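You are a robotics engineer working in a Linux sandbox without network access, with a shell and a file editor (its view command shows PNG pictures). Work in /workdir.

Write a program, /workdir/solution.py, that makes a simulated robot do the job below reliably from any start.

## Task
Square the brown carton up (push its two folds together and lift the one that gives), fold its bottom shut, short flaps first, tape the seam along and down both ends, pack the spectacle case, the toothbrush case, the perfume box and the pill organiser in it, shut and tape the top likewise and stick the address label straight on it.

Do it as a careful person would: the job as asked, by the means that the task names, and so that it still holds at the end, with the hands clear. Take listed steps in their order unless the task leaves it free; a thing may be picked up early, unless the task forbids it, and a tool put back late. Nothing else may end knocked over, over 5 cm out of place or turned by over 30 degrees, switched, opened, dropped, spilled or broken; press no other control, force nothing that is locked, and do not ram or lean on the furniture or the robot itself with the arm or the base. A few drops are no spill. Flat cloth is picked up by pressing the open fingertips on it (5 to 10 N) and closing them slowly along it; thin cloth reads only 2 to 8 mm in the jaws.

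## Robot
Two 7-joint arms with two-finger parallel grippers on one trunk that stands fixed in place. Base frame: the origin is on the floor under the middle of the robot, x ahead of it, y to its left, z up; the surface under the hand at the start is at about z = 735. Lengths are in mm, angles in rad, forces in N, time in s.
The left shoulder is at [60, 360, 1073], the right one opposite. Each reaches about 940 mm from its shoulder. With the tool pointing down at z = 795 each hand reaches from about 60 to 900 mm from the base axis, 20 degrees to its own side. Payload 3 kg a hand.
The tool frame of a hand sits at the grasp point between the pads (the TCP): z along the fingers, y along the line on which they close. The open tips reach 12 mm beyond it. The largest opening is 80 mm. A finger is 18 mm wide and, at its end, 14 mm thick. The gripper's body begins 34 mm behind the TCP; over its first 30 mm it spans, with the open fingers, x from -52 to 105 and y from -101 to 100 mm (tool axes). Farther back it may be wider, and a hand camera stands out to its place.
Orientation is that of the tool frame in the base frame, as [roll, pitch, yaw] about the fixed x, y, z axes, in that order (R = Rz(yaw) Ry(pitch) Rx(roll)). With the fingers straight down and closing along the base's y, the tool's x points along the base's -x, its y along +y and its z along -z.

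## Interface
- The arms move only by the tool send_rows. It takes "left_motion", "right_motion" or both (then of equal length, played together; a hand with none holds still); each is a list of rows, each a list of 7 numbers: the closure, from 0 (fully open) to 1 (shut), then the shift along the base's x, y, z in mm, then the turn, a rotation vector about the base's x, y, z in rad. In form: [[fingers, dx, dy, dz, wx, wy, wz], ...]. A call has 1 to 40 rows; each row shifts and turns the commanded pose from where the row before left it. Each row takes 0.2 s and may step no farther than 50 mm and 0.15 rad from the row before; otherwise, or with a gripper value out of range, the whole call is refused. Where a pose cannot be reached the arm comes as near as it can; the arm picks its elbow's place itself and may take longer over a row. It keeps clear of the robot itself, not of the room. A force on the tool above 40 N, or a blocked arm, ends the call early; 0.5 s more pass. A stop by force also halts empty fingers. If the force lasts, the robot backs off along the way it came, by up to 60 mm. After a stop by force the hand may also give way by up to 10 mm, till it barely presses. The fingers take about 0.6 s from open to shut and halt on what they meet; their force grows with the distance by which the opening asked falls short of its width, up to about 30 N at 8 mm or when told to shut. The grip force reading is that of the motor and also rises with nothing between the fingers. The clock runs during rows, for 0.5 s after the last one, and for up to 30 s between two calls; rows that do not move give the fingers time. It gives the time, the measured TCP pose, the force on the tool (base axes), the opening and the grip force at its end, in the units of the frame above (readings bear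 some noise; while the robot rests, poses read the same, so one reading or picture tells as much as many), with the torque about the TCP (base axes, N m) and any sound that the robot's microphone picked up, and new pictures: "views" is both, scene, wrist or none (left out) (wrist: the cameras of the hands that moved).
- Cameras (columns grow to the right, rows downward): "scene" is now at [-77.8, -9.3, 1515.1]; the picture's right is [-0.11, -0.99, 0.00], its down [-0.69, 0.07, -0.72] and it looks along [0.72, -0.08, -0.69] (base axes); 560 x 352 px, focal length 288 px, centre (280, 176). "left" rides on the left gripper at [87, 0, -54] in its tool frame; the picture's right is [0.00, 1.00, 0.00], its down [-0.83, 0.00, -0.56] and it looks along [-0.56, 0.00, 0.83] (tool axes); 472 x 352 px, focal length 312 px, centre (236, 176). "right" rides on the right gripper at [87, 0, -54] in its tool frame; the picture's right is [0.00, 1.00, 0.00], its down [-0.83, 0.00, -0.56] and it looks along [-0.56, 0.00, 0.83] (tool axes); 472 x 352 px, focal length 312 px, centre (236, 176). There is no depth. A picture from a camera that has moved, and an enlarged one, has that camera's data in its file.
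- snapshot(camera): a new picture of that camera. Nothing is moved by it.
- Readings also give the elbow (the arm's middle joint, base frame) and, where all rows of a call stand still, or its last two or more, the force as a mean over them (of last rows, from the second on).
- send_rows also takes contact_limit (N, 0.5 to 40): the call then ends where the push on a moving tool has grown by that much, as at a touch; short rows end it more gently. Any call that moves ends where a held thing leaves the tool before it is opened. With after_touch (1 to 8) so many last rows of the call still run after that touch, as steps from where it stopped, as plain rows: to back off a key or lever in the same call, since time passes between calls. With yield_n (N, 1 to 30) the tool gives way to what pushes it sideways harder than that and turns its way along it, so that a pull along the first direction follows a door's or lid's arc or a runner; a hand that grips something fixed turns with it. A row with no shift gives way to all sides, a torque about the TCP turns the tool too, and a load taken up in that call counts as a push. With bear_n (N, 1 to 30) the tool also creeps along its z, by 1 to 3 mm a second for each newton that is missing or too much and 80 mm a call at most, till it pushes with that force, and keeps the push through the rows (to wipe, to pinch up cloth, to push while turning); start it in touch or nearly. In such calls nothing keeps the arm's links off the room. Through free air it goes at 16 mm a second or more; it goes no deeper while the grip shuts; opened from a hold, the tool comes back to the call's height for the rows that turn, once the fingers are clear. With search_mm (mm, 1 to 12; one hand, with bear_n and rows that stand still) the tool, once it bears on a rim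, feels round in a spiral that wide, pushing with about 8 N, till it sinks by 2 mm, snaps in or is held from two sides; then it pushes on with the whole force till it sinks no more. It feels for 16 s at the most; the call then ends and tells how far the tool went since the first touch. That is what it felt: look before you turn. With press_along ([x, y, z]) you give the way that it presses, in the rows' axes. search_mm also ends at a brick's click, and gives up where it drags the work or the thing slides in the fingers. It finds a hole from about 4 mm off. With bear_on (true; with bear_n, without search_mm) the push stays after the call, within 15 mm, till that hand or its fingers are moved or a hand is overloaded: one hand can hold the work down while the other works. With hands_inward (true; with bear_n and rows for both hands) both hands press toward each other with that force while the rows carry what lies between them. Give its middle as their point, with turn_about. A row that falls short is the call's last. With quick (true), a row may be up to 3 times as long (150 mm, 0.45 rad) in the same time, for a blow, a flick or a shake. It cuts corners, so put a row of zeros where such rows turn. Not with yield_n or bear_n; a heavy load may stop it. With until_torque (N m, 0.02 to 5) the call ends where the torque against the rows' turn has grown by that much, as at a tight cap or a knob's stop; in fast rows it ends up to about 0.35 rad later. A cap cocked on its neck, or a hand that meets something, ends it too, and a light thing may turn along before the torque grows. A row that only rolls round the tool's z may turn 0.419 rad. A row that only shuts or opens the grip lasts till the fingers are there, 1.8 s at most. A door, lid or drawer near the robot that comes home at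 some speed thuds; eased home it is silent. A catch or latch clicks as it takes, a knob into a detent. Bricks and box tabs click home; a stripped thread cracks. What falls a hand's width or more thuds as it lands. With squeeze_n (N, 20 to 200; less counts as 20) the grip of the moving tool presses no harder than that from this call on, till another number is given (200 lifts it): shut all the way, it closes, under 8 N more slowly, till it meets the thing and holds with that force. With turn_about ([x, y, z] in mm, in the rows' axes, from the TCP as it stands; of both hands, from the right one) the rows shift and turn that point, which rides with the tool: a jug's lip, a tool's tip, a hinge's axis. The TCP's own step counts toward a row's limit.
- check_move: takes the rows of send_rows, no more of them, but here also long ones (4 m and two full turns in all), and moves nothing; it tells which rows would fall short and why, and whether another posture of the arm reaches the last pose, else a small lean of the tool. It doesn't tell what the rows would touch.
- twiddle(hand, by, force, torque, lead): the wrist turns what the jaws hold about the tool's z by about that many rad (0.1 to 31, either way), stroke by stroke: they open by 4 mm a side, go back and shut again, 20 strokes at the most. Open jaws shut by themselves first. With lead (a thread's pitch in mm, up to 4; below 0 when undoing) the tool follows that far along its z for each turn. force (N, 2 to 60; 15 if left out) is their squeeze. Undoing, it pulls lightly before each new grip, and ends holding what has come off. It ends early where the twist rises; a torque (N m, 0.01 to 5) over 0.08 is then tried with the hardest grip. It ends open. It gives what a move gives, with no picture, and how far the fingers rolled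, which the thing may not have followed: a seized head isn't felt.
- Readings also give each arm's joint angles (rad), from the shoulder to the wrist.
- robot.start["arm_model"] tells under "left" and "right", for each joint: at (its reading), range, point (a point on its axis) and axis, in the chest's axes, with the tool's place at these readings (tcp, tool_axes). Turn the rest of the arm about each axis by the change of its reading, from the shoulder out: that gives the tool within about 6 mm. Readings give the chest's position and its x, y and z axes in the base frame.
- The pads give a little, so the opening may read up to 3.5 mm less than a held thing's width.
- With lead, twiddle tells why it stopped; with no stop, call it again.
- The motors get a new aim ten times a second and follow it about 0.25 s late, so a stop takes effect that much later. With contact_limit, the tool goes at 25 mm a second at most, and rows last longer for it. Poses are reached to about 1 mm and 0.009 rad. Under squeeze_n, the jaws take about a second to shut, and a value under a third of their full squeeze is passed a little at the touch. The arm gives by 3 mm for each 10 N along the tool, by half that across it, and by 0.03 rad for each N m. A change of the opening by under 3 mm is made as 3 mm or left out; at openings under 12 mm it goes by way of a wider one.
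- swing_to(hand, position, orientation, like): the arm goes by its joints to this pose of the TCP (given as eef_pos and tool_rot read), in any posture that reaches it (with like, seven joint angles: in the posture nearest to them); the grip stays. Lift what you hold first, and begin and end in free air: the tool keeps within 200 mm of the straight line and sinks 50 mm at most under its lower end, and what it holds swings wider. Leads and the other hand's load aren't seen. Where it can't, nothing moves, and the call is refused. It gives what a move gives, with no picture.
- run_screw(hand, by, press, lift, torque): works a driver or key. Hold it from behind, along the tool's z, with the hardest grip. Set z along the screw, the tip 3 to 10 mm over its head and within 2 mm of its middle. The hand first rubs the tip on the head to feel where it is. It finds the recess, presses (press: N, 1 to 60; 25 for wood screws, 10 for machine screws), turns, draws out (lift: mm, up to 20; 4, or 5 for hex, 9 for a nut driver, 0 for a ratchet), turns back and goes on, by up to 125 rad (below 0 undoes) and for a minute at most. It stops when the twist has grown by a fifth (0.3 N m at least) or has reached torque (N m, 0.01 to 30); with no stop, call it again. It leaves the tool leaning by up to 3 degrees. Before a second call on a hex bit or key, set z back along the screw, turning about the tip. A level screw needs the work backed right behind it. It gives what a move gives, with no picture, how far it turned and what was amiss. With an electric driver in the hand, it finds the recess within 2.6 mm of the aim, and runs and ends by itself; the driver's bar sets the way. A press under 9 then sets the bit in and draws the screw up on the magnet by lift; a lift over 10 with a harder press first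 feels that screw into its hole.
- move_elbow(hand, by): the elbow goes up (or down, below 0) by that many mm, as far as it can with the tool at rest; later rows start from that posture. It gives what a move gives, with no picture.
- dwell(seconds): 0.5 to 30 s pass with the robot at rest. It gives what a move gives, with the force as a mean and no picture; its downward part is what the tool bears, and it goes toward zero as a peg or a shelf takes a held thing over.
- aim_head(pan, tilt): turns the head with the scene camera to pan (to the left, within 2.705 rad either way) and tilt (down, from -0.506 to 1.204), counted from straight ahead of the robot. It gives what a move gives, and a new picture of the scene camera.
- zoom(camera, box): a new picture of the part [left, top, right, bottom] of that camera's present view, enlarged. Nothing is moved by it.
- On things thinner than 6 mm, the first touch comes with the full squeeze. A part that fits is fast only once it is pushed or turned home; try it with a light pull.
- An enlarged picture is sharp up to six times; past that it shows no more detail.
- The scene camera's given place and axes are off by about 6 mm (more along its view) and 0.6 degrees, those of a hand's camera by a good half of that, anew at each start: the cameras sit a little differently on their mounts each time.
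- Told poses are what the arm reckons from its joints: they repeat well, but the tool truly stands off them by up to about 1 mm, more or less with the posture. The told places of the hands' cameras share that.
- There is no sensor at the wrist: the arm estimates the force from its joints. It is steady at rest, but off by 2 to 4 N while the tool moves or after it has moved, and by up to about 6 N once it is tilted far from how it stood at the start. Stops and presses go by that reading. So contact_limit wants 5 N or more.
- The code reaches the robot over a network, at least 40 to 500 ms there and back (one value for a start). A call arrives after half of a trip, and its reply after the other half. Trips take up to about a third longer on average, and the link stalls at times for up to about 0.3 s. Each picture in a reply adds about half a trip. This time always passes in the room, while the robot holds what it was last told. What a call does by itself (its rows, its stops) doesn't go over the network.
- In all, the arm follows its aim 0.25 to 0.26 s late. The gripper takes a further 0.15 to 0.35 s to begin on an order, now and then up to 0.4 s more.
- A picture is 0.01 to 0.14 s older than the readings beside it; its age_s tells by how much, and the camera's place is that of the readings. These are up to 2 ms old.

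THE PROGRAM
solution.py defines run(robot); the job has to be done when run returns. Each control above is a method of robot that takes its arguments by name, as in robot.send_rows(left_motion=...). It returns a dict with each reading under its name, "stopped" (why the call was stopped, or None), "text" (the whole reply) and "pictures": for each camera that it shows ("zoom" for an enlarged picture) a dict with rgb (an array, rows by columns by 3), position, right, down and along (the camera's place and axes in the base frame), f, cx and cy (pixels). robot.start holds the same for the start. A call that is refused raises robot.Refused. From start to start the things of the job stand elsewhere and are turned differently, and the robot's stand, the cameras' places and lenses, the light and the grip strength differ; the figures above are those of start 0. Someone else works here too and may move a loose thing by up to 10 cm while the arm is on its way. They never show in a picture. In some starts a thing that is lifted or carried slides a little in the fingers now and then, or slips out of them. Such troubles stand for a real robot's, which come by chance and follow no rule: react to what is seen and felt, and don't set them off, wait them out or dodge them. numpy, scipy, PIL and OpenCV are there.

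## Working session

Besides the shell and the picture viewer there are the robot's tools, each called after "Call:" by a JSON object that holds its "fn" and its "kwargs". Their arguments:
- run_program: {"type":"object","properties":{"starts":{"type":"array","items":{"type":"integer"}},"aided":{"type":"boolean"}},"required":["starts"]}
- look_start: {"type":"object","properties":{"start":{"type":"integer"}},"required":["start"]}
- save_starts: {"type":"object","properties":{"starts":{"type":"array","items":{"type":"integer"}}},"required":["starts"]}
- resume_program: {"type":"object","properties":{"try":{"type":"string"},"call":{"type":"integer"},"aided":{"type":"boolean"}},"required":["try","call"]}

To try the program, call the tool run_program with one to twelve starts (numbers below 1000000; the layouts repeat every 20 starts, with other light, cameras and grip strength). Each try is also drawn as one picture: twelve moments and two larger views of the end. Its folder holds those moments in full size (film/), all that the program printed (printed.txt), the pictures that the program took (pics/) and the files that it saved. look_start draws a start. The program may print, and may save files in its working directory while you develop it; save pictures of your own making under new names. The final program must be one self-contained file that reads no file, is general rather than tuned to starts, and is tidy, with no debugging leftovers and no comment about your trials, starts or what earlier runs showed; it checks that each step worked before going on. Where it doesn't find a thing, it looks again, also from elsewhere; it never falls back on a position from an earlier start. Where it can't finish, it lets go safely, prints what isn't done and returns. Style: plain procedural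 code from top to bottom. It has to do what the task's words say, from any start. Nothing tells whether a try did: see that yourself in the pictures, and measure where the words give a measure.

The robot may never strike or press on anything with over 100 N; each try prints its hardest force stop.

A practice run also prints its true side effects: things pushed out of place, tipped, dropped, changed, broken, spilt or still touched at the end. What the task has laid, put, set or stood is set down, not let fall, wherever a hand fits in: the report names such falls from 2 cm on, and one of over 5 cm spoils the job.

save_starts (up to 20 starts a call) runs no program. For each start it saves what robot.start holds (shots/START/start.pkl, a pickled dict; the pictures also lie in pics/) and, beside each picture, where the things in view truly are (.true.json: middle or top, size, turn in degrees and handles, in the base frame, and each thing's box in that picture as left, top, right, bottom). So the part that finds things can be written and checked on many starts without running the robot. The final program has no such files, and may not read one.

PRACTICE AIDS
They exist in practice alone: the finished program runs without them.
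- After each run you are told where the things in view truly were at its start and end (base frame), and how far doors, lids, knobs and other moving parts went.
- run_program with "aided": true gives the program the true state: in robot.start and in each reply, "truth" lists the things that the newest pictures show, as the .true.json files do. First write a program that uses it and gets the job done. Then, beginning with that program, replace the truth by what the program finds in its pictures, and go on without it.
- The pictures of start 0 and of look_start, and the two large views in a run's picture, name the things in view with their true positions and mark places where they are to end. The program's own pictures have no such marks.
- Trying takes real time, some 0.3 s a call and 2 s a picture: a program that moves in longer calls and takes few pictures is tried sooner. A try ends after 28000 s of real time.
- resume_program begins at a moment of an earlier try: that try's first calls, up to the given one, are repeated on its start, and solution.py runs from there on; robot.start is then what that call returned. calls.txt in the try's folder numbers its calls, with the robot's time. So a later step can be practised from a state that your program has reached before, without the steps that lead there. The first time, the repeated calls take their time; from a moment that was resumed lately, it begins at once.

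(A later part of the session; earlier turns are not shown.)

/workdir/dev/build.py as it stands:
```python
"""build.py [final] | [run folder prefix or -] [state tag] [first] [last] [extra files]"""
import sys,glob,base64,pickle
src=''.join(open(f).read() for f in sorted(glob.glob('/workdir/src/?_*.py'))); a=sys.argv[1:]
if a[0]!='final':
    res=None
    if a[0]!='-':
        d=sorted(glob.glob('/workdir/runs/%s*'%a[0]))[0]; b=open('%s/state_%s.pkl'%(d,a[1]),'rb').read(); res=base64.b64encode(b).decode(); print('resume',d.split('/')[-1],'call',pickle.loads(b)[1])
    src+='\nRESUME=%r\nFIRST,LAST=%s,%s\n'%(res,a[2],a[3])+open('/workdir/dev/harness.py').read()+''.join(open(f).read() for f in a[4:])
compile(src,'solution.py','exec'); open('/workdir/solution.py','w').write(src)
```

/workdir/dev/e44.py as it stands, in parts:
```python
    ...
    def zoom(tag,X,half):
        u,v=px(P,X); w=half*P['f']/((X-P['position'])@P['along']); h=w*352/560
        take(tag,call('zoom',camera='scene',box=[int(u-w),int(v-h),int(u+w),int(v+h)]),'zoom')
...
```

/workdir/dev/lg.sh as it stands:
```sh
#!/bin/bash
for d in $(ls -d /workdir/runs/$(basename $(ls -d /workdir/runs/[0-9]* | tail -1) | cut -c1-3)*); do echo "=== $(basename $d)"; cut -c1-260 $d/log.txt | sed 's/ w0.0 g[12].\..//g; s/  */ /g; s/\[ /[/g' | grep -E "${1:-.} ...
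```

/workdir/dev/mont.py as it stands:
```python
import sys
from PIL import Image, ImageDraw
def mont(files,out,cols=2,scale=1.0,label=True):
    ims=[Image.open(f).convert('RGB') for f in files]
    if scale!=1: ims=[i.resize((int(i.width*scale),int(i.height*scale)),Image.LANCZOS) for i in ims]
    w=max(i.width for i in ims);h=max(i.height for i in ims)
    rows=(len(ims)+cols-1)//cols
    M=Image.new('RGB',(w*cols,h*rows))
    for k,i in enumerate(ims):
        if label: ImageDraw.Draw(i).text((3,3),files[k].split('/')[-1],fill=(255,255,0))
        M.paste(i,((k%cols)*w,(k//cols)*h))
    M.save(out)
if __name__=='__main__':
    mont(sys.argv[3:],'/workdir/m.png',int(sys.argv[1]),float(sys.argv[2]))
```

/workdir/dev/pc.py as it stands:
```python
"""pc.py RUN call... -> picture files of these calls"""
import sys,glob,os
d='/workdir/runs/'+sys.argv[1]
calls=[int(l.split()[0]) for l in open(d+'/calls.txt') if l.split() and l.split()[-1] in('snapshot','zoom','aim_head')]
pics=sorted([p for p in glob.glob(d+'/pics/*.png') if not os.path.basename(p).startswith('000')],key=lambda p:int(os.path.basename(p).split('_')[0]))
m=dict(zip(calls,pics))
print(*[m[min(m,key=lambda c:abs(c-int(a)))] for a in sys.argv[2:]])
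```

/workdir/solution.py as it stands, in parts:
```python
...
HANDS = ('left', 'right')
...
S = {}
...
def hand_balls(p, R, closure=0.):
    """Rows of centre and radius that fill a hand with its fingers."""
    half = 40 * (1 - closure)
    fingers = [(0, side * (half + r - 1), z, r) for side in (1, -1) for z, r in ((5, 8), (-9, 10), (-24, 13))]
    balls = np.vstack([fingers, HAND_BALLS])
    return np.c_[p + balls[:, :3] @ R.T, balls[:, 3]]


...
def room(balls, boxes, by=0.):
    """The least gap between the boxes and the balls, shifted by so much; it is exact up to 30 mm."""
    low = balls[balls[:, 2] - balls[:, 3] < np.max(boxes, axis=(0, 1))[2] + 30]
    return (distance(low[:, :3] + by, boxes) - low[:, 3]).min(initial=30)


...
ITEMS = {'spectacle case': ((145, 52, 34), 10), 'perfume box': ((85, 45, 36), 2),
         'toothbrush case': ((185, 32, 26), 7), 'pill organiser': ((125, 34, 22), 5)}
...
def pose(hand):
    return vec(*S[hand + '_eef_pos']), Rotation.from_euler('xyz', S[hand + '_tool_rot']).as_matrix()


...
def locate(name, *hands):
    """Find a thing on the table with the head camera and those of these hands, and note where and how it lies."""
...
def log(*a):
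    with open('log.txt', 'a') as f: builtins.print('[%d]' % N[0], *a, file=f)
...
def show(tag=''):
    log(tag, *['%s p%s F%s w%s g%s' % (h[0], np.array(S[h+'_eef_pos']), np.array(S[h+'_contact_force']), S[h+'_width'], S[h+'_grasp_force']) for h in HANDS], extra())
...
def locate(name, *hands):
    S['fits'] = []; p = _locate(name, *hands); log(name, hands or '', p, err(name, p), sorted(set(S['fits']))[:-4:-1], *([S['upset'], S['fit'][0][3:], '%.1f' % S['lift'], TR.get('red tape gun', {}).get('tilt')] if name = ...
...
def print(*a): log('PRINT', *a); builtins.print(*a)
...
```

Call:
{"fn": "run_program", "kwargs": {"starts": [129,130,135], "aided": true}}

```text
start 129: the program ran to its end; ended at 641 s after 341 calls; force stops 0; side effects: perfume box was let fall 2 cm into its place; picture: runs/141_start129/film.png
truly, at the start (base frame, mm): brown carton middle [737.0, 53.0, 737.0], turned -90.0 degrees; spectacle case middle [595.0, 297.0, 752.0], turned -89.0 degrees; brown carton inside top [692.0, 53.0, 823.0], turned -90.0 degrees; toothbrush case middle [692.0, -372.0, 748.0], turned -92.0 degrees; perfume box middle [735.0, 301.0, 753.0], turned 102.0 degrees; pill organiser middle [617.0, -357.0, 746.0], turned -93.0 degrees; address label middle [837.0, 313.0, 810.0], turned -90.0 degrees; brown carton back bottom flap middle [643.0, -117.0, 747.0], turned to 0.0 degrees (shut 90.0, open 0.0); brown carton back wall middle [737.0, -117.0, 747.0], turned to 178.0 degrees (shut 90.0, open 0.0); brown carton back top flap middle [831.0, -117.0, 747.0], turned to 0.0 degrees (shut 90.0, open 0.0); brown carton left bottom flap middle [647.0, 88.0, 744.0], turned to 0.0 degrees (shut 90.0, open 0.0); brown carton left wall middle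 [737.0, 88.0, 744.0], turned to 2.0 degrees (shut 90.0, open 0.0); brown carton front bottom flap middle [643.0, 53.0, 737.0], turned to 0.0 degrees (shut 90.0, open 0.0); label feeder middle [863.0, 313.0, 772.0], turned -90.0 degrees; red tape gun middle [846.0, -396.0, 764.0], turned -80.0 degrees; brown carton left top flap middle [827.0, 88.0, 744.0], turned to 0.0 degrees (shut 90.0, open 0.0)
truly, at the end (base frame, mm): brown carton middle [749.0, -55.0, 787.0], turned -121.0 degrees; spectacle case middle [705.0, -43.0, 759.0], turned -122.0 degrees; brown carton inside top [675.0, -10.0, 743.0], turned -121.0 degrees; toothbrush case middle [713.0, -23.0, 792.0], turned 59.0 degrees; perfume box middle [647.0, 15.0, 759.0], turned -121.0 degrees; pill organiser middle [644.0, 21.0, 788.0], turned -121.0 degrees; address label middle [837.0, 313.0, 810.0], turned -90.0 degrees
truly, parts that move: brown carton back bottom flap turns from 90 (shut) to 0 (open) degrees: 0 at the start, -0.2 to 90.3 on the way, 90.2 at the end; brown carton back wall turns from 90 (shut) to 0 (open) degrees: 178 at the start, 51 to 178 on the way, 90.2 at the end; brown carton back top flap turns from 90 (shut) to 0 (open) degrees: 0 at the start, -69.3 to 3.3 on the way, -61.4 at the end; brown carton left bottom flap turns from 90 (shut) to 0 (open) degrees: 0 at the start, 0 to 98.9 on the way, 89.9 at the end; brown carton left wall turns from 90 (shut) to 0 (open) degrees: 2 at the start, 2 to 129 on the way, 89.8 at the end; brown carton front bottom flap turns from 90 (shut) to 0 (open) degrees: 0 at the start, -1 to 90.3 on the way, 90.2 at the end; brown carton left top flap turns from 90 (shut) to 0 (open) degrees: 0 at the start, 0 to 0 on the way, -0 at the end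; brown carton front top flap turns from 90 (shut) to 0 (open) degrees: 0 at the start, -70 to 2.5 on the way, -63.8 at the end
Trying again, because a move was stopped: stopped in row 5 (left hand): the held thing left the tool; the commanded pose is now the measured one
Trying again, because a move was stopped: stopped in row 4 (right hand): the held thing left the tool; the commanded pose is now the measured one

start 130: the program ran to its end; ended at 707 s after 347 calls; force stops 0; side effects: none; picture: runs/141_start130/film.png
truly, at the start (base frame, mm): spectacle case middle [685.0, 354.0, 752.0], turned 160.0 degrees; brown carton inside top [647.0, -21.0, 823.0], turned -85.0 degrees; toothbrush case middle [740.0, -427.0, 748.0], turned -84.0 degrees; perfume box middle [740.0, 189.0, 753.0], turned 49.0 degrees; pill organiser middle [671.0, -442.0, 746.0], turned -92.0 degrees; address label middle [901.0, 306.0, 810.0], turned -96.0 degrees; brown carton back bottom flap middle [611.0, -194.0, 747.0], turned to 0.0 degrees (shut 90.0, open 0.0); brown carton back wall middle [705.0, -187.0, 747.0], turned to 178.0 degrees (shut 90.0, open 0.0); brown carton front bottom flap middle [597.0, -25.0, 737.0], turned to 0.0 degrees (shut 90.0, open 0.0); brown carton left bottom flap middle [598.0, 10.0, 744.0], turned to 0.0 degrees (shut 90.0, open 0.0); brown carton back top flap middle [798.0, -179.0, 747.0], turned to 0.0 degrees (shut 90.0, open 0.0); brown carton left wall middle [688.0, 18.0, 744.0], turned to 2.0 degrees (shut 90.0, open 0.0)
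truly, at the end (base frame, mm): brown carton middle [748.0, -65.0, 787.0], turned -122.0 degrees; spectacle case middle [704.0, -52.0, 759.0], turned 59.0 degrees; brown carton inside top [674.0, -19.0, 743.0], turned -122.0 degrees; toothbrush case middle [712.0, -30.0, 789.0], turned 58.0 degrees; perfume box middle [639.0, 15.0, 759.0], turned -124.0 degrees; pill organiser middle [642.0, 14.0, 788.0], turned 55.0 degrees; address label middle [901.0, 306.0, 810.0], turned -96.0 degrees
truly, parts that move: brown carton back bottom flap turns from 90 (shut) to 0 (open) degrees: 0 at the start, -0.4 to 90.3 on the way, 90.1 at the end; brown carton back wall turns from 90 (shut) to 0 (open) degrees: 178 at the start, 50.3 to 178 on the way, 90.2 at the end; brown carton front bottom flap turns from 90 (shut) to 0 (open) degrees: 0 at the start, -1 to 90.3 on the way, 90.1 at the end; brown carton left bottom flap turns from 90 (shut) to 0 (open) degrees: 0 at the start, 0 to 97.5 on the way, 89.9 at the end; brown carton back top flap turns from 90 (shut) to 0 (open) degrees: 0 at the start, -70.3 to 2.1 on the way, -60.6 at the end; brown carton left wall turns from 90 (shut) to 0 (open) degrees: 2 at the start, 2 to 129.7 on the way, 89.8 at the end; brown carton left top flap turns from 90 (shut) to 0 (open) degrees: 0 at the start, 0 to 0 on the way, 0 at the end; brown carton front top flap turns from 90 (shut) to 0 (open) degrees: 0 at the start, -69.2 to 1.1 on the way, -64.6 at the end
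Trying again, because a move was stopped: stopped in row 5 (right hand): the held thing left the tool; the commanded pose is now the measured one

start 135: the program ran to its end; ended at 692 s after 345 calls; force stops 0; side effects: none; picture: runs/141_start135/film.png
truly, at the start (base frame, mm): brown carton middle [744.0, -39.0, 737.0], turned -85.0 degrees; spectacle case middle [770.0, 271.0, 752.0], turned 172.0 degrees; brown carton inside top [699.0, -43.0, 823.0], turned -85.0 degrees; toothbrush case middle [809.0, -458.0, 748.0], turned -89.0 degrees; perfume box middle [840.0, 164.0, 753.0], turned 66.0 degrees; pill organiser middle [714.0, -547.0, 746.0], turned -65.0 degrees; address label middle [947.0, 223.0, 810.0], turned -72.0 degrees; brown carton back bottom flap middle [665.0, -216.0, 747.0], turned to 0.0 degrees (shut 90.0, open 0.0); brown carton back wall middle [759.0, -208.0, 747.0], turned to 178.0 degrees (shut 90.0, open 0.0); brown carton front bottom flap middle [650.0, -47.0, 737.0], turned to 0.0 degrees (shut 90.0, open 0.0); brown carton left bottom flap middle [651.0, -12.0, 744.0], turned to 0.0 degrees (shut 90.0, open 0.0); brown carton back top flap middle [852.0, -200.0, 747.0], turned to 0.0 degrees (shut 90.0, open 0.0); brown carton left wall middle [741.0, -4.0, 744.0], turned to 2.0 degrees (shut 90.0, open 0.0)
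truly, at the end (base frame, mm): brown carton middle [777.0, -74.0, 787.0], turned -123.0 degrees; spectacle case middle [744.0, -45.0, 759.0], turned -122.0 degrees; brown carton inside top [704.0, -27.0, 743.0], turned -123.0 degrees; toothbrush case middle [741.0, -41.0, 789.0], turned 56.0 degrees; perfume box middle [674.0, 5.0, 759.0], turned -123.0 degrees; pill organiser middle [673.0, 2.0, 788.0], turned 57.0 degrees; address label middle [947.0, 223.0, 810.0], turned -72.0 degrees
truly, parts that move: brown carton back bottom flap turns from 90 (shut) to 0 (open) degrees: 0 at the start, -1 to 90.3 on the way, 90.1 at the end; brown carton back wall turns from 90 (shut) to 0 (open) degrees: 178 at the start, 50.7 to 178 on the way, 90.3 at the end; brown carton front bottom flap turns from 90 (shut) to 0 (open) degrees: 0 at the start, -1.5 to 90.3 on the way, 90.1 at the end; brown carton left bottom flap turns from 90 (shut) to 0 (open) degrees: 0 at the start, 0 to 96.9 on the way, 89.9 at the end; brown carton back top flap turns from 90 (shut) to 0 (open) degrees: 0 at the start, -69.8 to 1.9 on the way, -59.9 at the end; brown carton left wall turns from 90 (shut) to 0 (open) degrees: 2 at the start, 2 to 129.3 on the way, 89.7 at the end; brown carton left top flap turns from 90 (shut) to 0 (open) degrees: 0 at the start, 0 to 0 on the way, 0 at the end; brown carton front top flap turns from 90 (shut) to 0 (open) degrees: 0 at the start, -69.1 to 0.8 on the way, -64.3 at the end
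```

```bash
cd /workdir && sed -n '70,200p' dev/harness.py | cut -c1-260; ls runs/141_start130/*.pkl | grep state | xargs -n1 basename | tr '\n' ' '; echo; awk '$1>=288 && $1<=312 {printf "%s:%s ", $1, $4}' runs/140_start130/calls.txt; echo; awk '$1>=150 && $1<=200 {printf "%s:%s ", $1, substr($4,1,2)}' runs/140_start135/calls.txt; echo; grep -n "perfume" runs/141_start129/log.txt | cut -c1-150
```

```text
    r = _plan(hand, routes, *a, **k)
    if r[0] > 25 and S.get('verbose'): log('   plan', hand, '%.1f' % r[0], r[1])
    return r
def print(*a): log('PRINT', *a); builtins.print(*a)
_contrast = contrast
def contrast(*a):
    r = _contrast(*a); S.setdefault('contrasts', []).extend(r); return r
_taped = taped
def taped():
    r = _taped(); c = np.array(S.pop('contrasts')); log('taped', r, '%.2f' % c.min() if r and c.min() > .2 else (100 * c).astype(int).tolist()); return r
_inside = lies_inside
def lies_inside(name, place):
    r = _inside(name, place); log('inside', name, r); return r
_press = press_roller
def press_roller(*a):
    n = N[0]; w = S['right_width']; r = _press(*a); log('press %.1f in %d' % (r @ a[1], N[0] - n), 'width', w, S['right_width'], 'F', S['right_contact_force']); return r
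_move = move
def move(routes, *a, **k):
    r = _move(routes, *a, **k)
    for h in routes:
        miss = S[h + '_eef_pos'] - S['aim'][h][0]
        if np.linalg.norm(miss) > 9: log('   MISS', h, miss, 'F', S[h + '_contact_force'], S[h + '_joint angles'])
    if S.get('verbose'): show(' '.join('%s=%g' % (n.split()[2][:2], t['now']) for n, t in TR.items() if 'wall' in n and n in S['seen']))
    return r
_mw = mind_wall
def mind_wall(hand, path):
    g = (distance(arm_balls(hand, path), room_boxes()) - ARM_RADII).min()
    if g < 8: log('   WALL', hand, '%.0f' % g)
    _mw(hand, path)
def state():
    return {k: ({a: b for a, b in v.items() if a in ('position', 'axes', 'f', 'cx', 'cy', 'camera')} | {'rgb': v['rgb'].shape} if k == 'head' else v) for k, v in S.items() if k not in ('upset', 'robot', 'pictures', 'truth', 'text', 'fit', 'fits')}
def mark(tag):
    pickle.dump((state(), N[0]), open('state_%s.pkl' % tag, 'wb')); log('== mark', tag, 't=%d' % S['time_s'])
def restore(robot):
    begin(robot)
    if RESUME:
        s, N[0] = pickle.loads(base64.b64decode(RESUME)); S.update(s); S['head']['rgb'] = np.zeros(S['head']['rgb'], np.uint8); S['text'] = ''
def run(robot):
    restore(robot)
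    try:
        for i, step in list(enumerate(STEPS))[FIRST:LAST]:
            log('##', step[0]); attempt(*step[2:], tries=step[1]); mark(i + 1)
        if 'extra_step' in globals(): extra_step()
    except Exception as e: log('FAILED',repr(e),[(f.name,f.lineno) for f in traceback.extract_tb(e.__traceback__)][1:]); show()
state_1.pkl state_10.pkl state_11.pkl state_12.pkl state_2.pkl state_3.pkl state_4.pkl state_5.pkl state_6.pkl state_7.pkl state_8.pkl state_9.pkl 
288:swing_to 289:swing_to 290:swing_to 291:send_rows 292:send_rows 293:send_rows 294:send_rows 295:send_rows 296:send_rows 297:snapshot 298:swing_to 299:zoom 300:swing_to 301:send_rows 302:zoom 303:snapshot 304:send_rows 305:send_rows 306:send_rows 307:send_rows 308:send_rows 309:send_rows 310:swing_to 311:zoom 312:swing_to 
150:zo 151:sn 152:se 153:se 154:se 155:zo 156:sn 157:sw 158:se 159:zo 160:sn 161:se 162:se 163:se 164:se 165:se 166:sw 167:se 168:zo 169:zo 170:sw 171:se 172:zo 173:sn 174:se 175:se 176:se 177:zo 178:sn 179:sw 180:se 181:zo 182:sn 183:se 184:se 185:se 186:se 187:se 188:sw 189:se 190:zo 191:zo 192:sw 193:se 194:zo 195:sn 196:se 197:se 198:se 199:zo 200:sn 
4:[28] perfume box  [734.8 301.7 101. ] err [-0.2  0.7 -1. ] [1.0]
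61:[228] ## pack the perfume box
63:[233] perfume box ('left',) [734.9 301.5 100.8] err [-0.1  0.5 -1.2] [0.96, 0.64]
67:[247] inside perfume box False
68:[248] perfume box  [736.5 306.4 101. ] err [-0.5  0.4 -1. ] [1.0]
69:[252] perfume box ('left',) [736.8 306.4 101. ] err [-0.2  0.4 -1. ] [0.96, 0.61]
71:[271] inside perfume box True
```

```bash
cd /workdir && cat > dev/foreign.py <<'E'

_restore = restore
def restore(robot):
    _restore(robot); S.update(robot.start); S['aim'] = {h: pose(h) for h in HANDS}; S['closure'] = {h: min(max(1 - S[h + '_width'] / 80, 0), 1) for h in HANDS}
    for name in globals().get('RELOOK', ('tape gun', *ITEMS)):
        if name in S['boxes']: locate(name)
_reach = reach
def reach(routes, step=5):
    for h, r in routes.items():
        log('rooms', {n[:5]: round(float(room(hand_balls(*r[-1]), b)), 1) for n, b in S['boxes'].items()}, r[-1][0], r[-1][1][:, 2] * 100, r[-1][2])
    try: _reach(routes, step)
    finally: show('reached')
E
python3 dev/build.py 141_start130 10 10 11 dev/foreign.py; sed -i 's/attempt(\*step\[2:\], tries=step\[1\])/attempt(*step[2:], tries=1)/' solution.py; python3 dev/mont.py 4 .62 $(python3 dev/pc.py 140_start135 141 145 150 151 155 156 159 160) $(python3 - <<'E'
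import subprocess
L=[l.split() for l in open('/workdir/runs/140_start129/calls.txt') if l.split()]
z=[l[0] for l in L if l[-1] in('zoom','snapshot') and 205<int(l[0])<275]
import sys; print(z,file=sys.stderr)
print(subprocess.check_output(['python3','/workdir/dev/pc.py','140_start129']+z[:12]).decode())
E
)
```

```text
resume 141_start130 call 298['208', '209', '212', '213', '225', '228', '230', '233', '234', '241', '244', '245', '262', '264', '267', '268']
```

View /workdir/m.png

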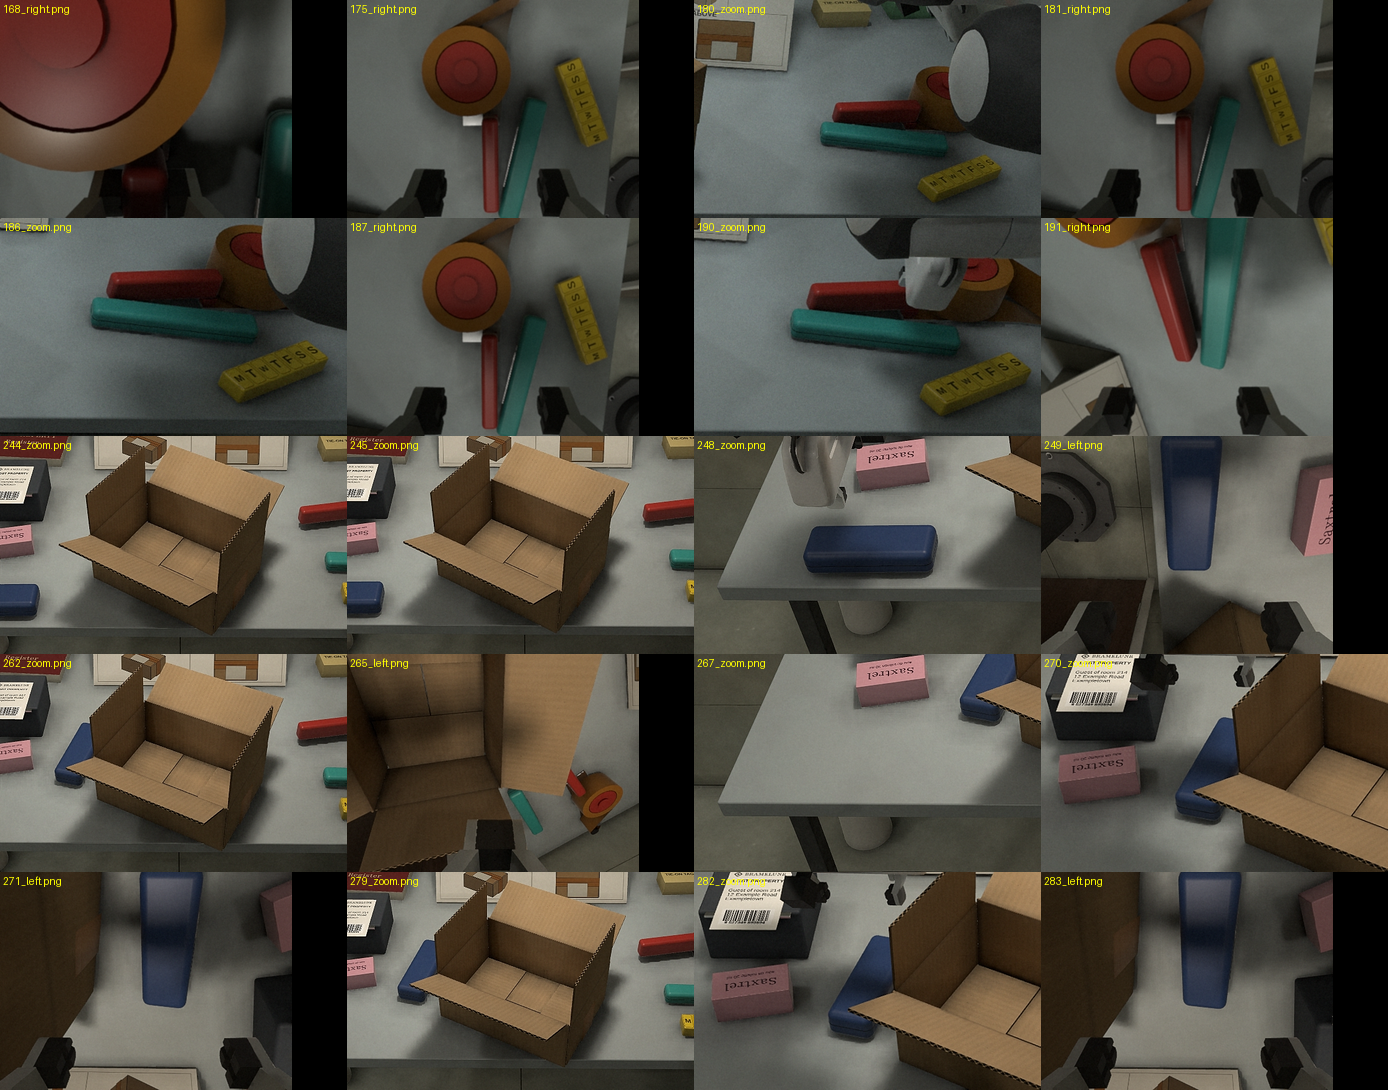

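Call:
{"fn": "resume_program", "kwargs": {"try": "140_start130", "call": 298, "aided": true}}

```text
start 130: the program ran to its end; ended at 637 s after 27 calls; force stops 0; side effects: none; picture: runs/142_start130/film.png
truly, at the start (base frame, mm): spectacle case middle [685.0, 354.0, 752.0], turned 160.0 degrees; brown carton inside top [647.0, -21.0, 823.0], turned -85.0 degrees; toothbrush case middle [740.0, -427.0, 748.0], turned -84.0 degrees; perfume box middle [740.0, 189.0, 753.0], turned 49.0 degrees; pill organiser middle [671.0, -442.0, 746.0], turned -92.0 degrees; address label middle [901.0, 306.0, 810.0], turned -96.0 degrees; brown carton back bottom flap middle [611.0, -194.0, 747.0], turned to 0.0 degrees (shut 90.0, open 0.0); brown carton back wall middle [705.0, -187.0, 747.0], turned to 178.0 degrees (shut 90.0, open 0.0); brown carton front bottom flap middle [597.0, -25.0, 737.0], turned to 0.0 degrees (shut 90.0, open 0.0); brown carton left bottom flap middle [598.0, 10.0, 744.0], turned to 0.0 degrees (shut 90.0, open 0.0); brown carton back top flap middle [798.0, -179.0, 747.0], turned to 0.0 degrees (shut 90.0, open 0.0); brown carton left wall middle [688.0, 18.0, 744.0], turned to 2.0 degrees (shut 90.0, open 0.0)
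truly, at the end (base frame, mm): brown carton middle [749.0, -66.0, 787.0], turned -123.0 degrees; spectacle case middle [706.0, -49.0, 759.0], turned 56.0 degrees; brown carton inside top [676.0, -19.0, 743.0], turned -123.0 degrees; toothbrush case middle [714.0, -32.0, 789.0], turned 57.0 degrees; perfume box middle [642.0, 15.0, 759.0], turned -123.0 degrees; pill organiser middle [671.0, -442.0, 746.0], turned -92.0 degrees; address label middle [901.0, 306.0, 810.0], turned -96.0 degrees
truly, parts that move: brown carton back bottom flap turns from 90 (shut) to 0 (open) degrees: 0 at the start, -1 to 90.3 on the way, 90.2 at the end; brown carton back wall turns from 90 (shut) to 0 (open) degrees: 178 at the start, 50.5 to 178 on the way, 90.2 at the end; brown carton front bottom flap turns from 90 (shut) to 0 (open) degrees: 0 at the start, -0.7 to 90.3 on the way, 90.2 at the end; brown carton left bottom flap turns from 90 (shut) to 0 (open) degrees: 0 at the start, 0 to 98.4 on the way, 89.9 at the end; brown carton back top flap turns from 90 (shut) to 0 (open) degrees: 0 at the start, -70.8 to 2 on the way, -60.4 at the end; brown carton left wall turns from 90 (shut) to 0 (open) degrees: 2 at the start, 2 to 129.5 on the way, 89.8 at the end; brown carton left top flap turns from 90 (shut) to 0 (open) degrees: 0 at the start, 0 to 0 on the way, -0 at the end; brown carton front top flap turns from 90 (shut) to 0 (open) degrees: 0 at the start, -67.1 to 3.2 on the way, -63.2 at the end
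```

```bash
cd /workdir && dev/lg.sh
```

```text
=== 142_start130
[299] tape gun [871.2 -373.3 -97.6] [0.8, 0.76, 0.46] None [] 0.0 None
[300] toothbrush case [729.1 -446.3 94.5] err [-5.9 0.7 -1.5] [1.0, 0.92]
[301] pill organiser [666.2 -441.6 87.1] err [-4.8 0.4 -0.9] [1.0, 0.88, 0.86]
[301] ## pack the toothbrush case
[302] carton [674.5 -19.1 56.7 -59.5 0.3 -59. -0.5 -1. ] err [-1.8 -0.4 -0.3] [0.95] 
[306] toothbrush case ('right',) [731.2 -446.6 95.4] err [-3.8 0.4 -0.6] [0.68, 0.58]
[307] rooms {'pill ': 8.3, 'tape ': 25.3, 'label': 30.0, 'tooth': 8.0, 'carto': 30.0} [734.1 -445.9 760. ] [0. 0. -100.] 0.30000000000000004
[308] reached l p[433.4 360.1 1329.8] F[1.2 -0.8 -0.6] r p[734.4 -446.4 759.6] F[1. 0.5 1.3] w56.4 g0.1 
[319] send_rows stopped in row 12 (right hand): touch
[325] inside toothbrush case True
[325] == mark 11 t=637
```

```bash
cd /workdir && cat > solution.py <<'E'
import numpy as np
from scipy.spatial.transform import Rotation
def run(robot):
    s=robot.start
    open('log.txt','w').write(str([s.get('stopped'),s['right_eef_pos'],Rotation.from_euler('xyz',s['right_tool_rot']).as_matrix()[:,2].round(2),s['right_width'],s['right_contact_force'],s['right_ft_torque']])+'\n'+str(s['right_joint angles']))
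    robot.zoom(camera='scene',box=[380,130,520,218]); robot.snapshot(camera='right'); robot.snapshot(camera='scene')
E
```

```text
(no output)
```

Call:
{"fn": "resume_program", "kwargs": {"try": "140_start130", "call": 305}}

```text
start 130: the program ran to its end; ended at 599 s after 3 calls; force stops 0; side effects: lp pills is still touched; picture: runs/143_start130/film.png
truly, at the start (base frame, mm): spectacle case middle [685.0, 354.0, 752.0], turned 160.0 degrees; brown carton inside top [647.0, -21.0, 823.0], turned -85.0 degrees; toothbrush case middle [740.0, -427.0, 748.0], turned -84.0 degrees; perfume box middle [740.0, 189.0, 753.0], turned 49.0 degrees; pill organiser middle [671.0, -442.0, 746.0], turned -92.0 degrees; address label middle [901.0, 306.0, 810.0], turned -96.0 degrees; brown carton back bottom flap middle [611.0, -194.0, 747.0], turned to 0.0 degrees (shut 90.0, open 0.0); brown carton back wall middle [705.0, -187.0, 747.0], turned to 178.0 degrees (shut 90.0, open 0.0); brown carton front bottom flap middle [597.0, -25.0, 737.0], turned to 0.0 degrees (shut 90.0, open 0.0); brown carton left bottom flap middle [598.0, 10.0, 744.0], turned to 0.0 degrees (shut 90.0, open 0.0); brown carton back top flap middle [798.0, -179.0, 747.0], turned to 0.0 degrees (shut 90.0, open 0.0); brown carton left wall middle [688.0, 18.0, 744.0], turned to 2.0 degrees (shut 90.0, open 0.0)
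truly, at the end (base frame, mm): brown carton middle [749.0, -66.0, 787.0], turned -123.0 degrees; spectacle case middle [706.0, -49.0, 759.0], turned 56.0 degrees; brown carton inside top [676.0, -19.0, 743.0], turned -123.0 degrees; toothbrush case middle [735.0, -447.0, 748.0], turned -84.0 degrees; perfume box middle [642.0, 15.0, 759.0], turned -123.0 degrees; pill organiser middle [672.0, -442.0, 746.0], turned -92.0 degrees; address label middle [901.0, 306.0, 810.0], turned -96.0 degrees; red tape gun middle [883.0, -469.0, 764.0], turned -97.0 degrees; brown carton right wall middle [610.0, -122.0, 787.0], turned to 89.8 degrees (shut 90.0, open 0.0); brown carton right top flap middle [610.0, -122.0, 877.0], turned to 0.0 degrees (shut 90.0, open 0.0); pack of tie-on tags middle [1102.0, -432.0, 752.0], turned -87.0 degrees; brown carton front top flap middle [782.0, -87.0, 858.0], turned to -63.2 degrees (shut 90.0, open 0.0); brown carton right bottom flap middle [634.0, -86.0, 741.0], turned to 89.9 degrees (shut 90.0, open 0.0); brown carton front bottom flap middle [713.0, -43.0, 737.0], turned to 90.2 degrees (shut 90.0, open 0.0)
truly, parts that move: brown carton back bottom flap turns from 90 (shut) to 0 (open) degrees: 0 at the start, 0 to 0 on the way, 0 at the end; brown carton back wall turns from 90 (shut) to 0 (open) degrees: 178 at the start, 178 to 178 on the way, 178 at the end; brown carton front bottom flap turns from 90 (shut) to 0 (open) degrees: 0 at the start, 0 to 90.2 on the way, 90.2 at the end; brown carton left bottom flap turns from 90 (shut) to 0 (open) degrees: 0 at the start, 0 to 0 on the way, 0 at the end; brown carton back top flap turns from 90 (shut) to 0 (open) degrees: 0 at the start, 0 to 0 on the way, 0 at the end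; brown carton left wall turns from 90 (shut) to 0 (open) degrees: 2 at the start, 2 to 2 on the way, 2 at the end; brown carton right top flap turns from 90 (shut) to 0 (open) degrees: 0 at the start, 0 to 0 on the way, 0 at the end; brown carton right wall turns from 90 (shut) to 0 (open) degrees: 89.8 at the start, 89.8 to 89.8 on the way, 89.8 at the end
```

```bash
cd /workdir && cat runs/143*/log.txt; cp /tmp/solution_138.py solution.py; python3 dev/mont.py 3 .8 $(ls runs/143*/pics/*.png | tail -3)
```

```text
["stopped in row 9 (right hand): the force on the tool changed by as much as was asked; the commanded pose now lies on the row's line, as far along as the tool got", [731.9, -446.8, 768.8], array([-0.  , -0.01, -1.  ]), 56.4, [0.0, 1.6, 2.6], [-0.15, 0.01, 0.01]]
[0.175, 0.864, -0.339, 1.641, 0.387, 0.705, 1.129]
```

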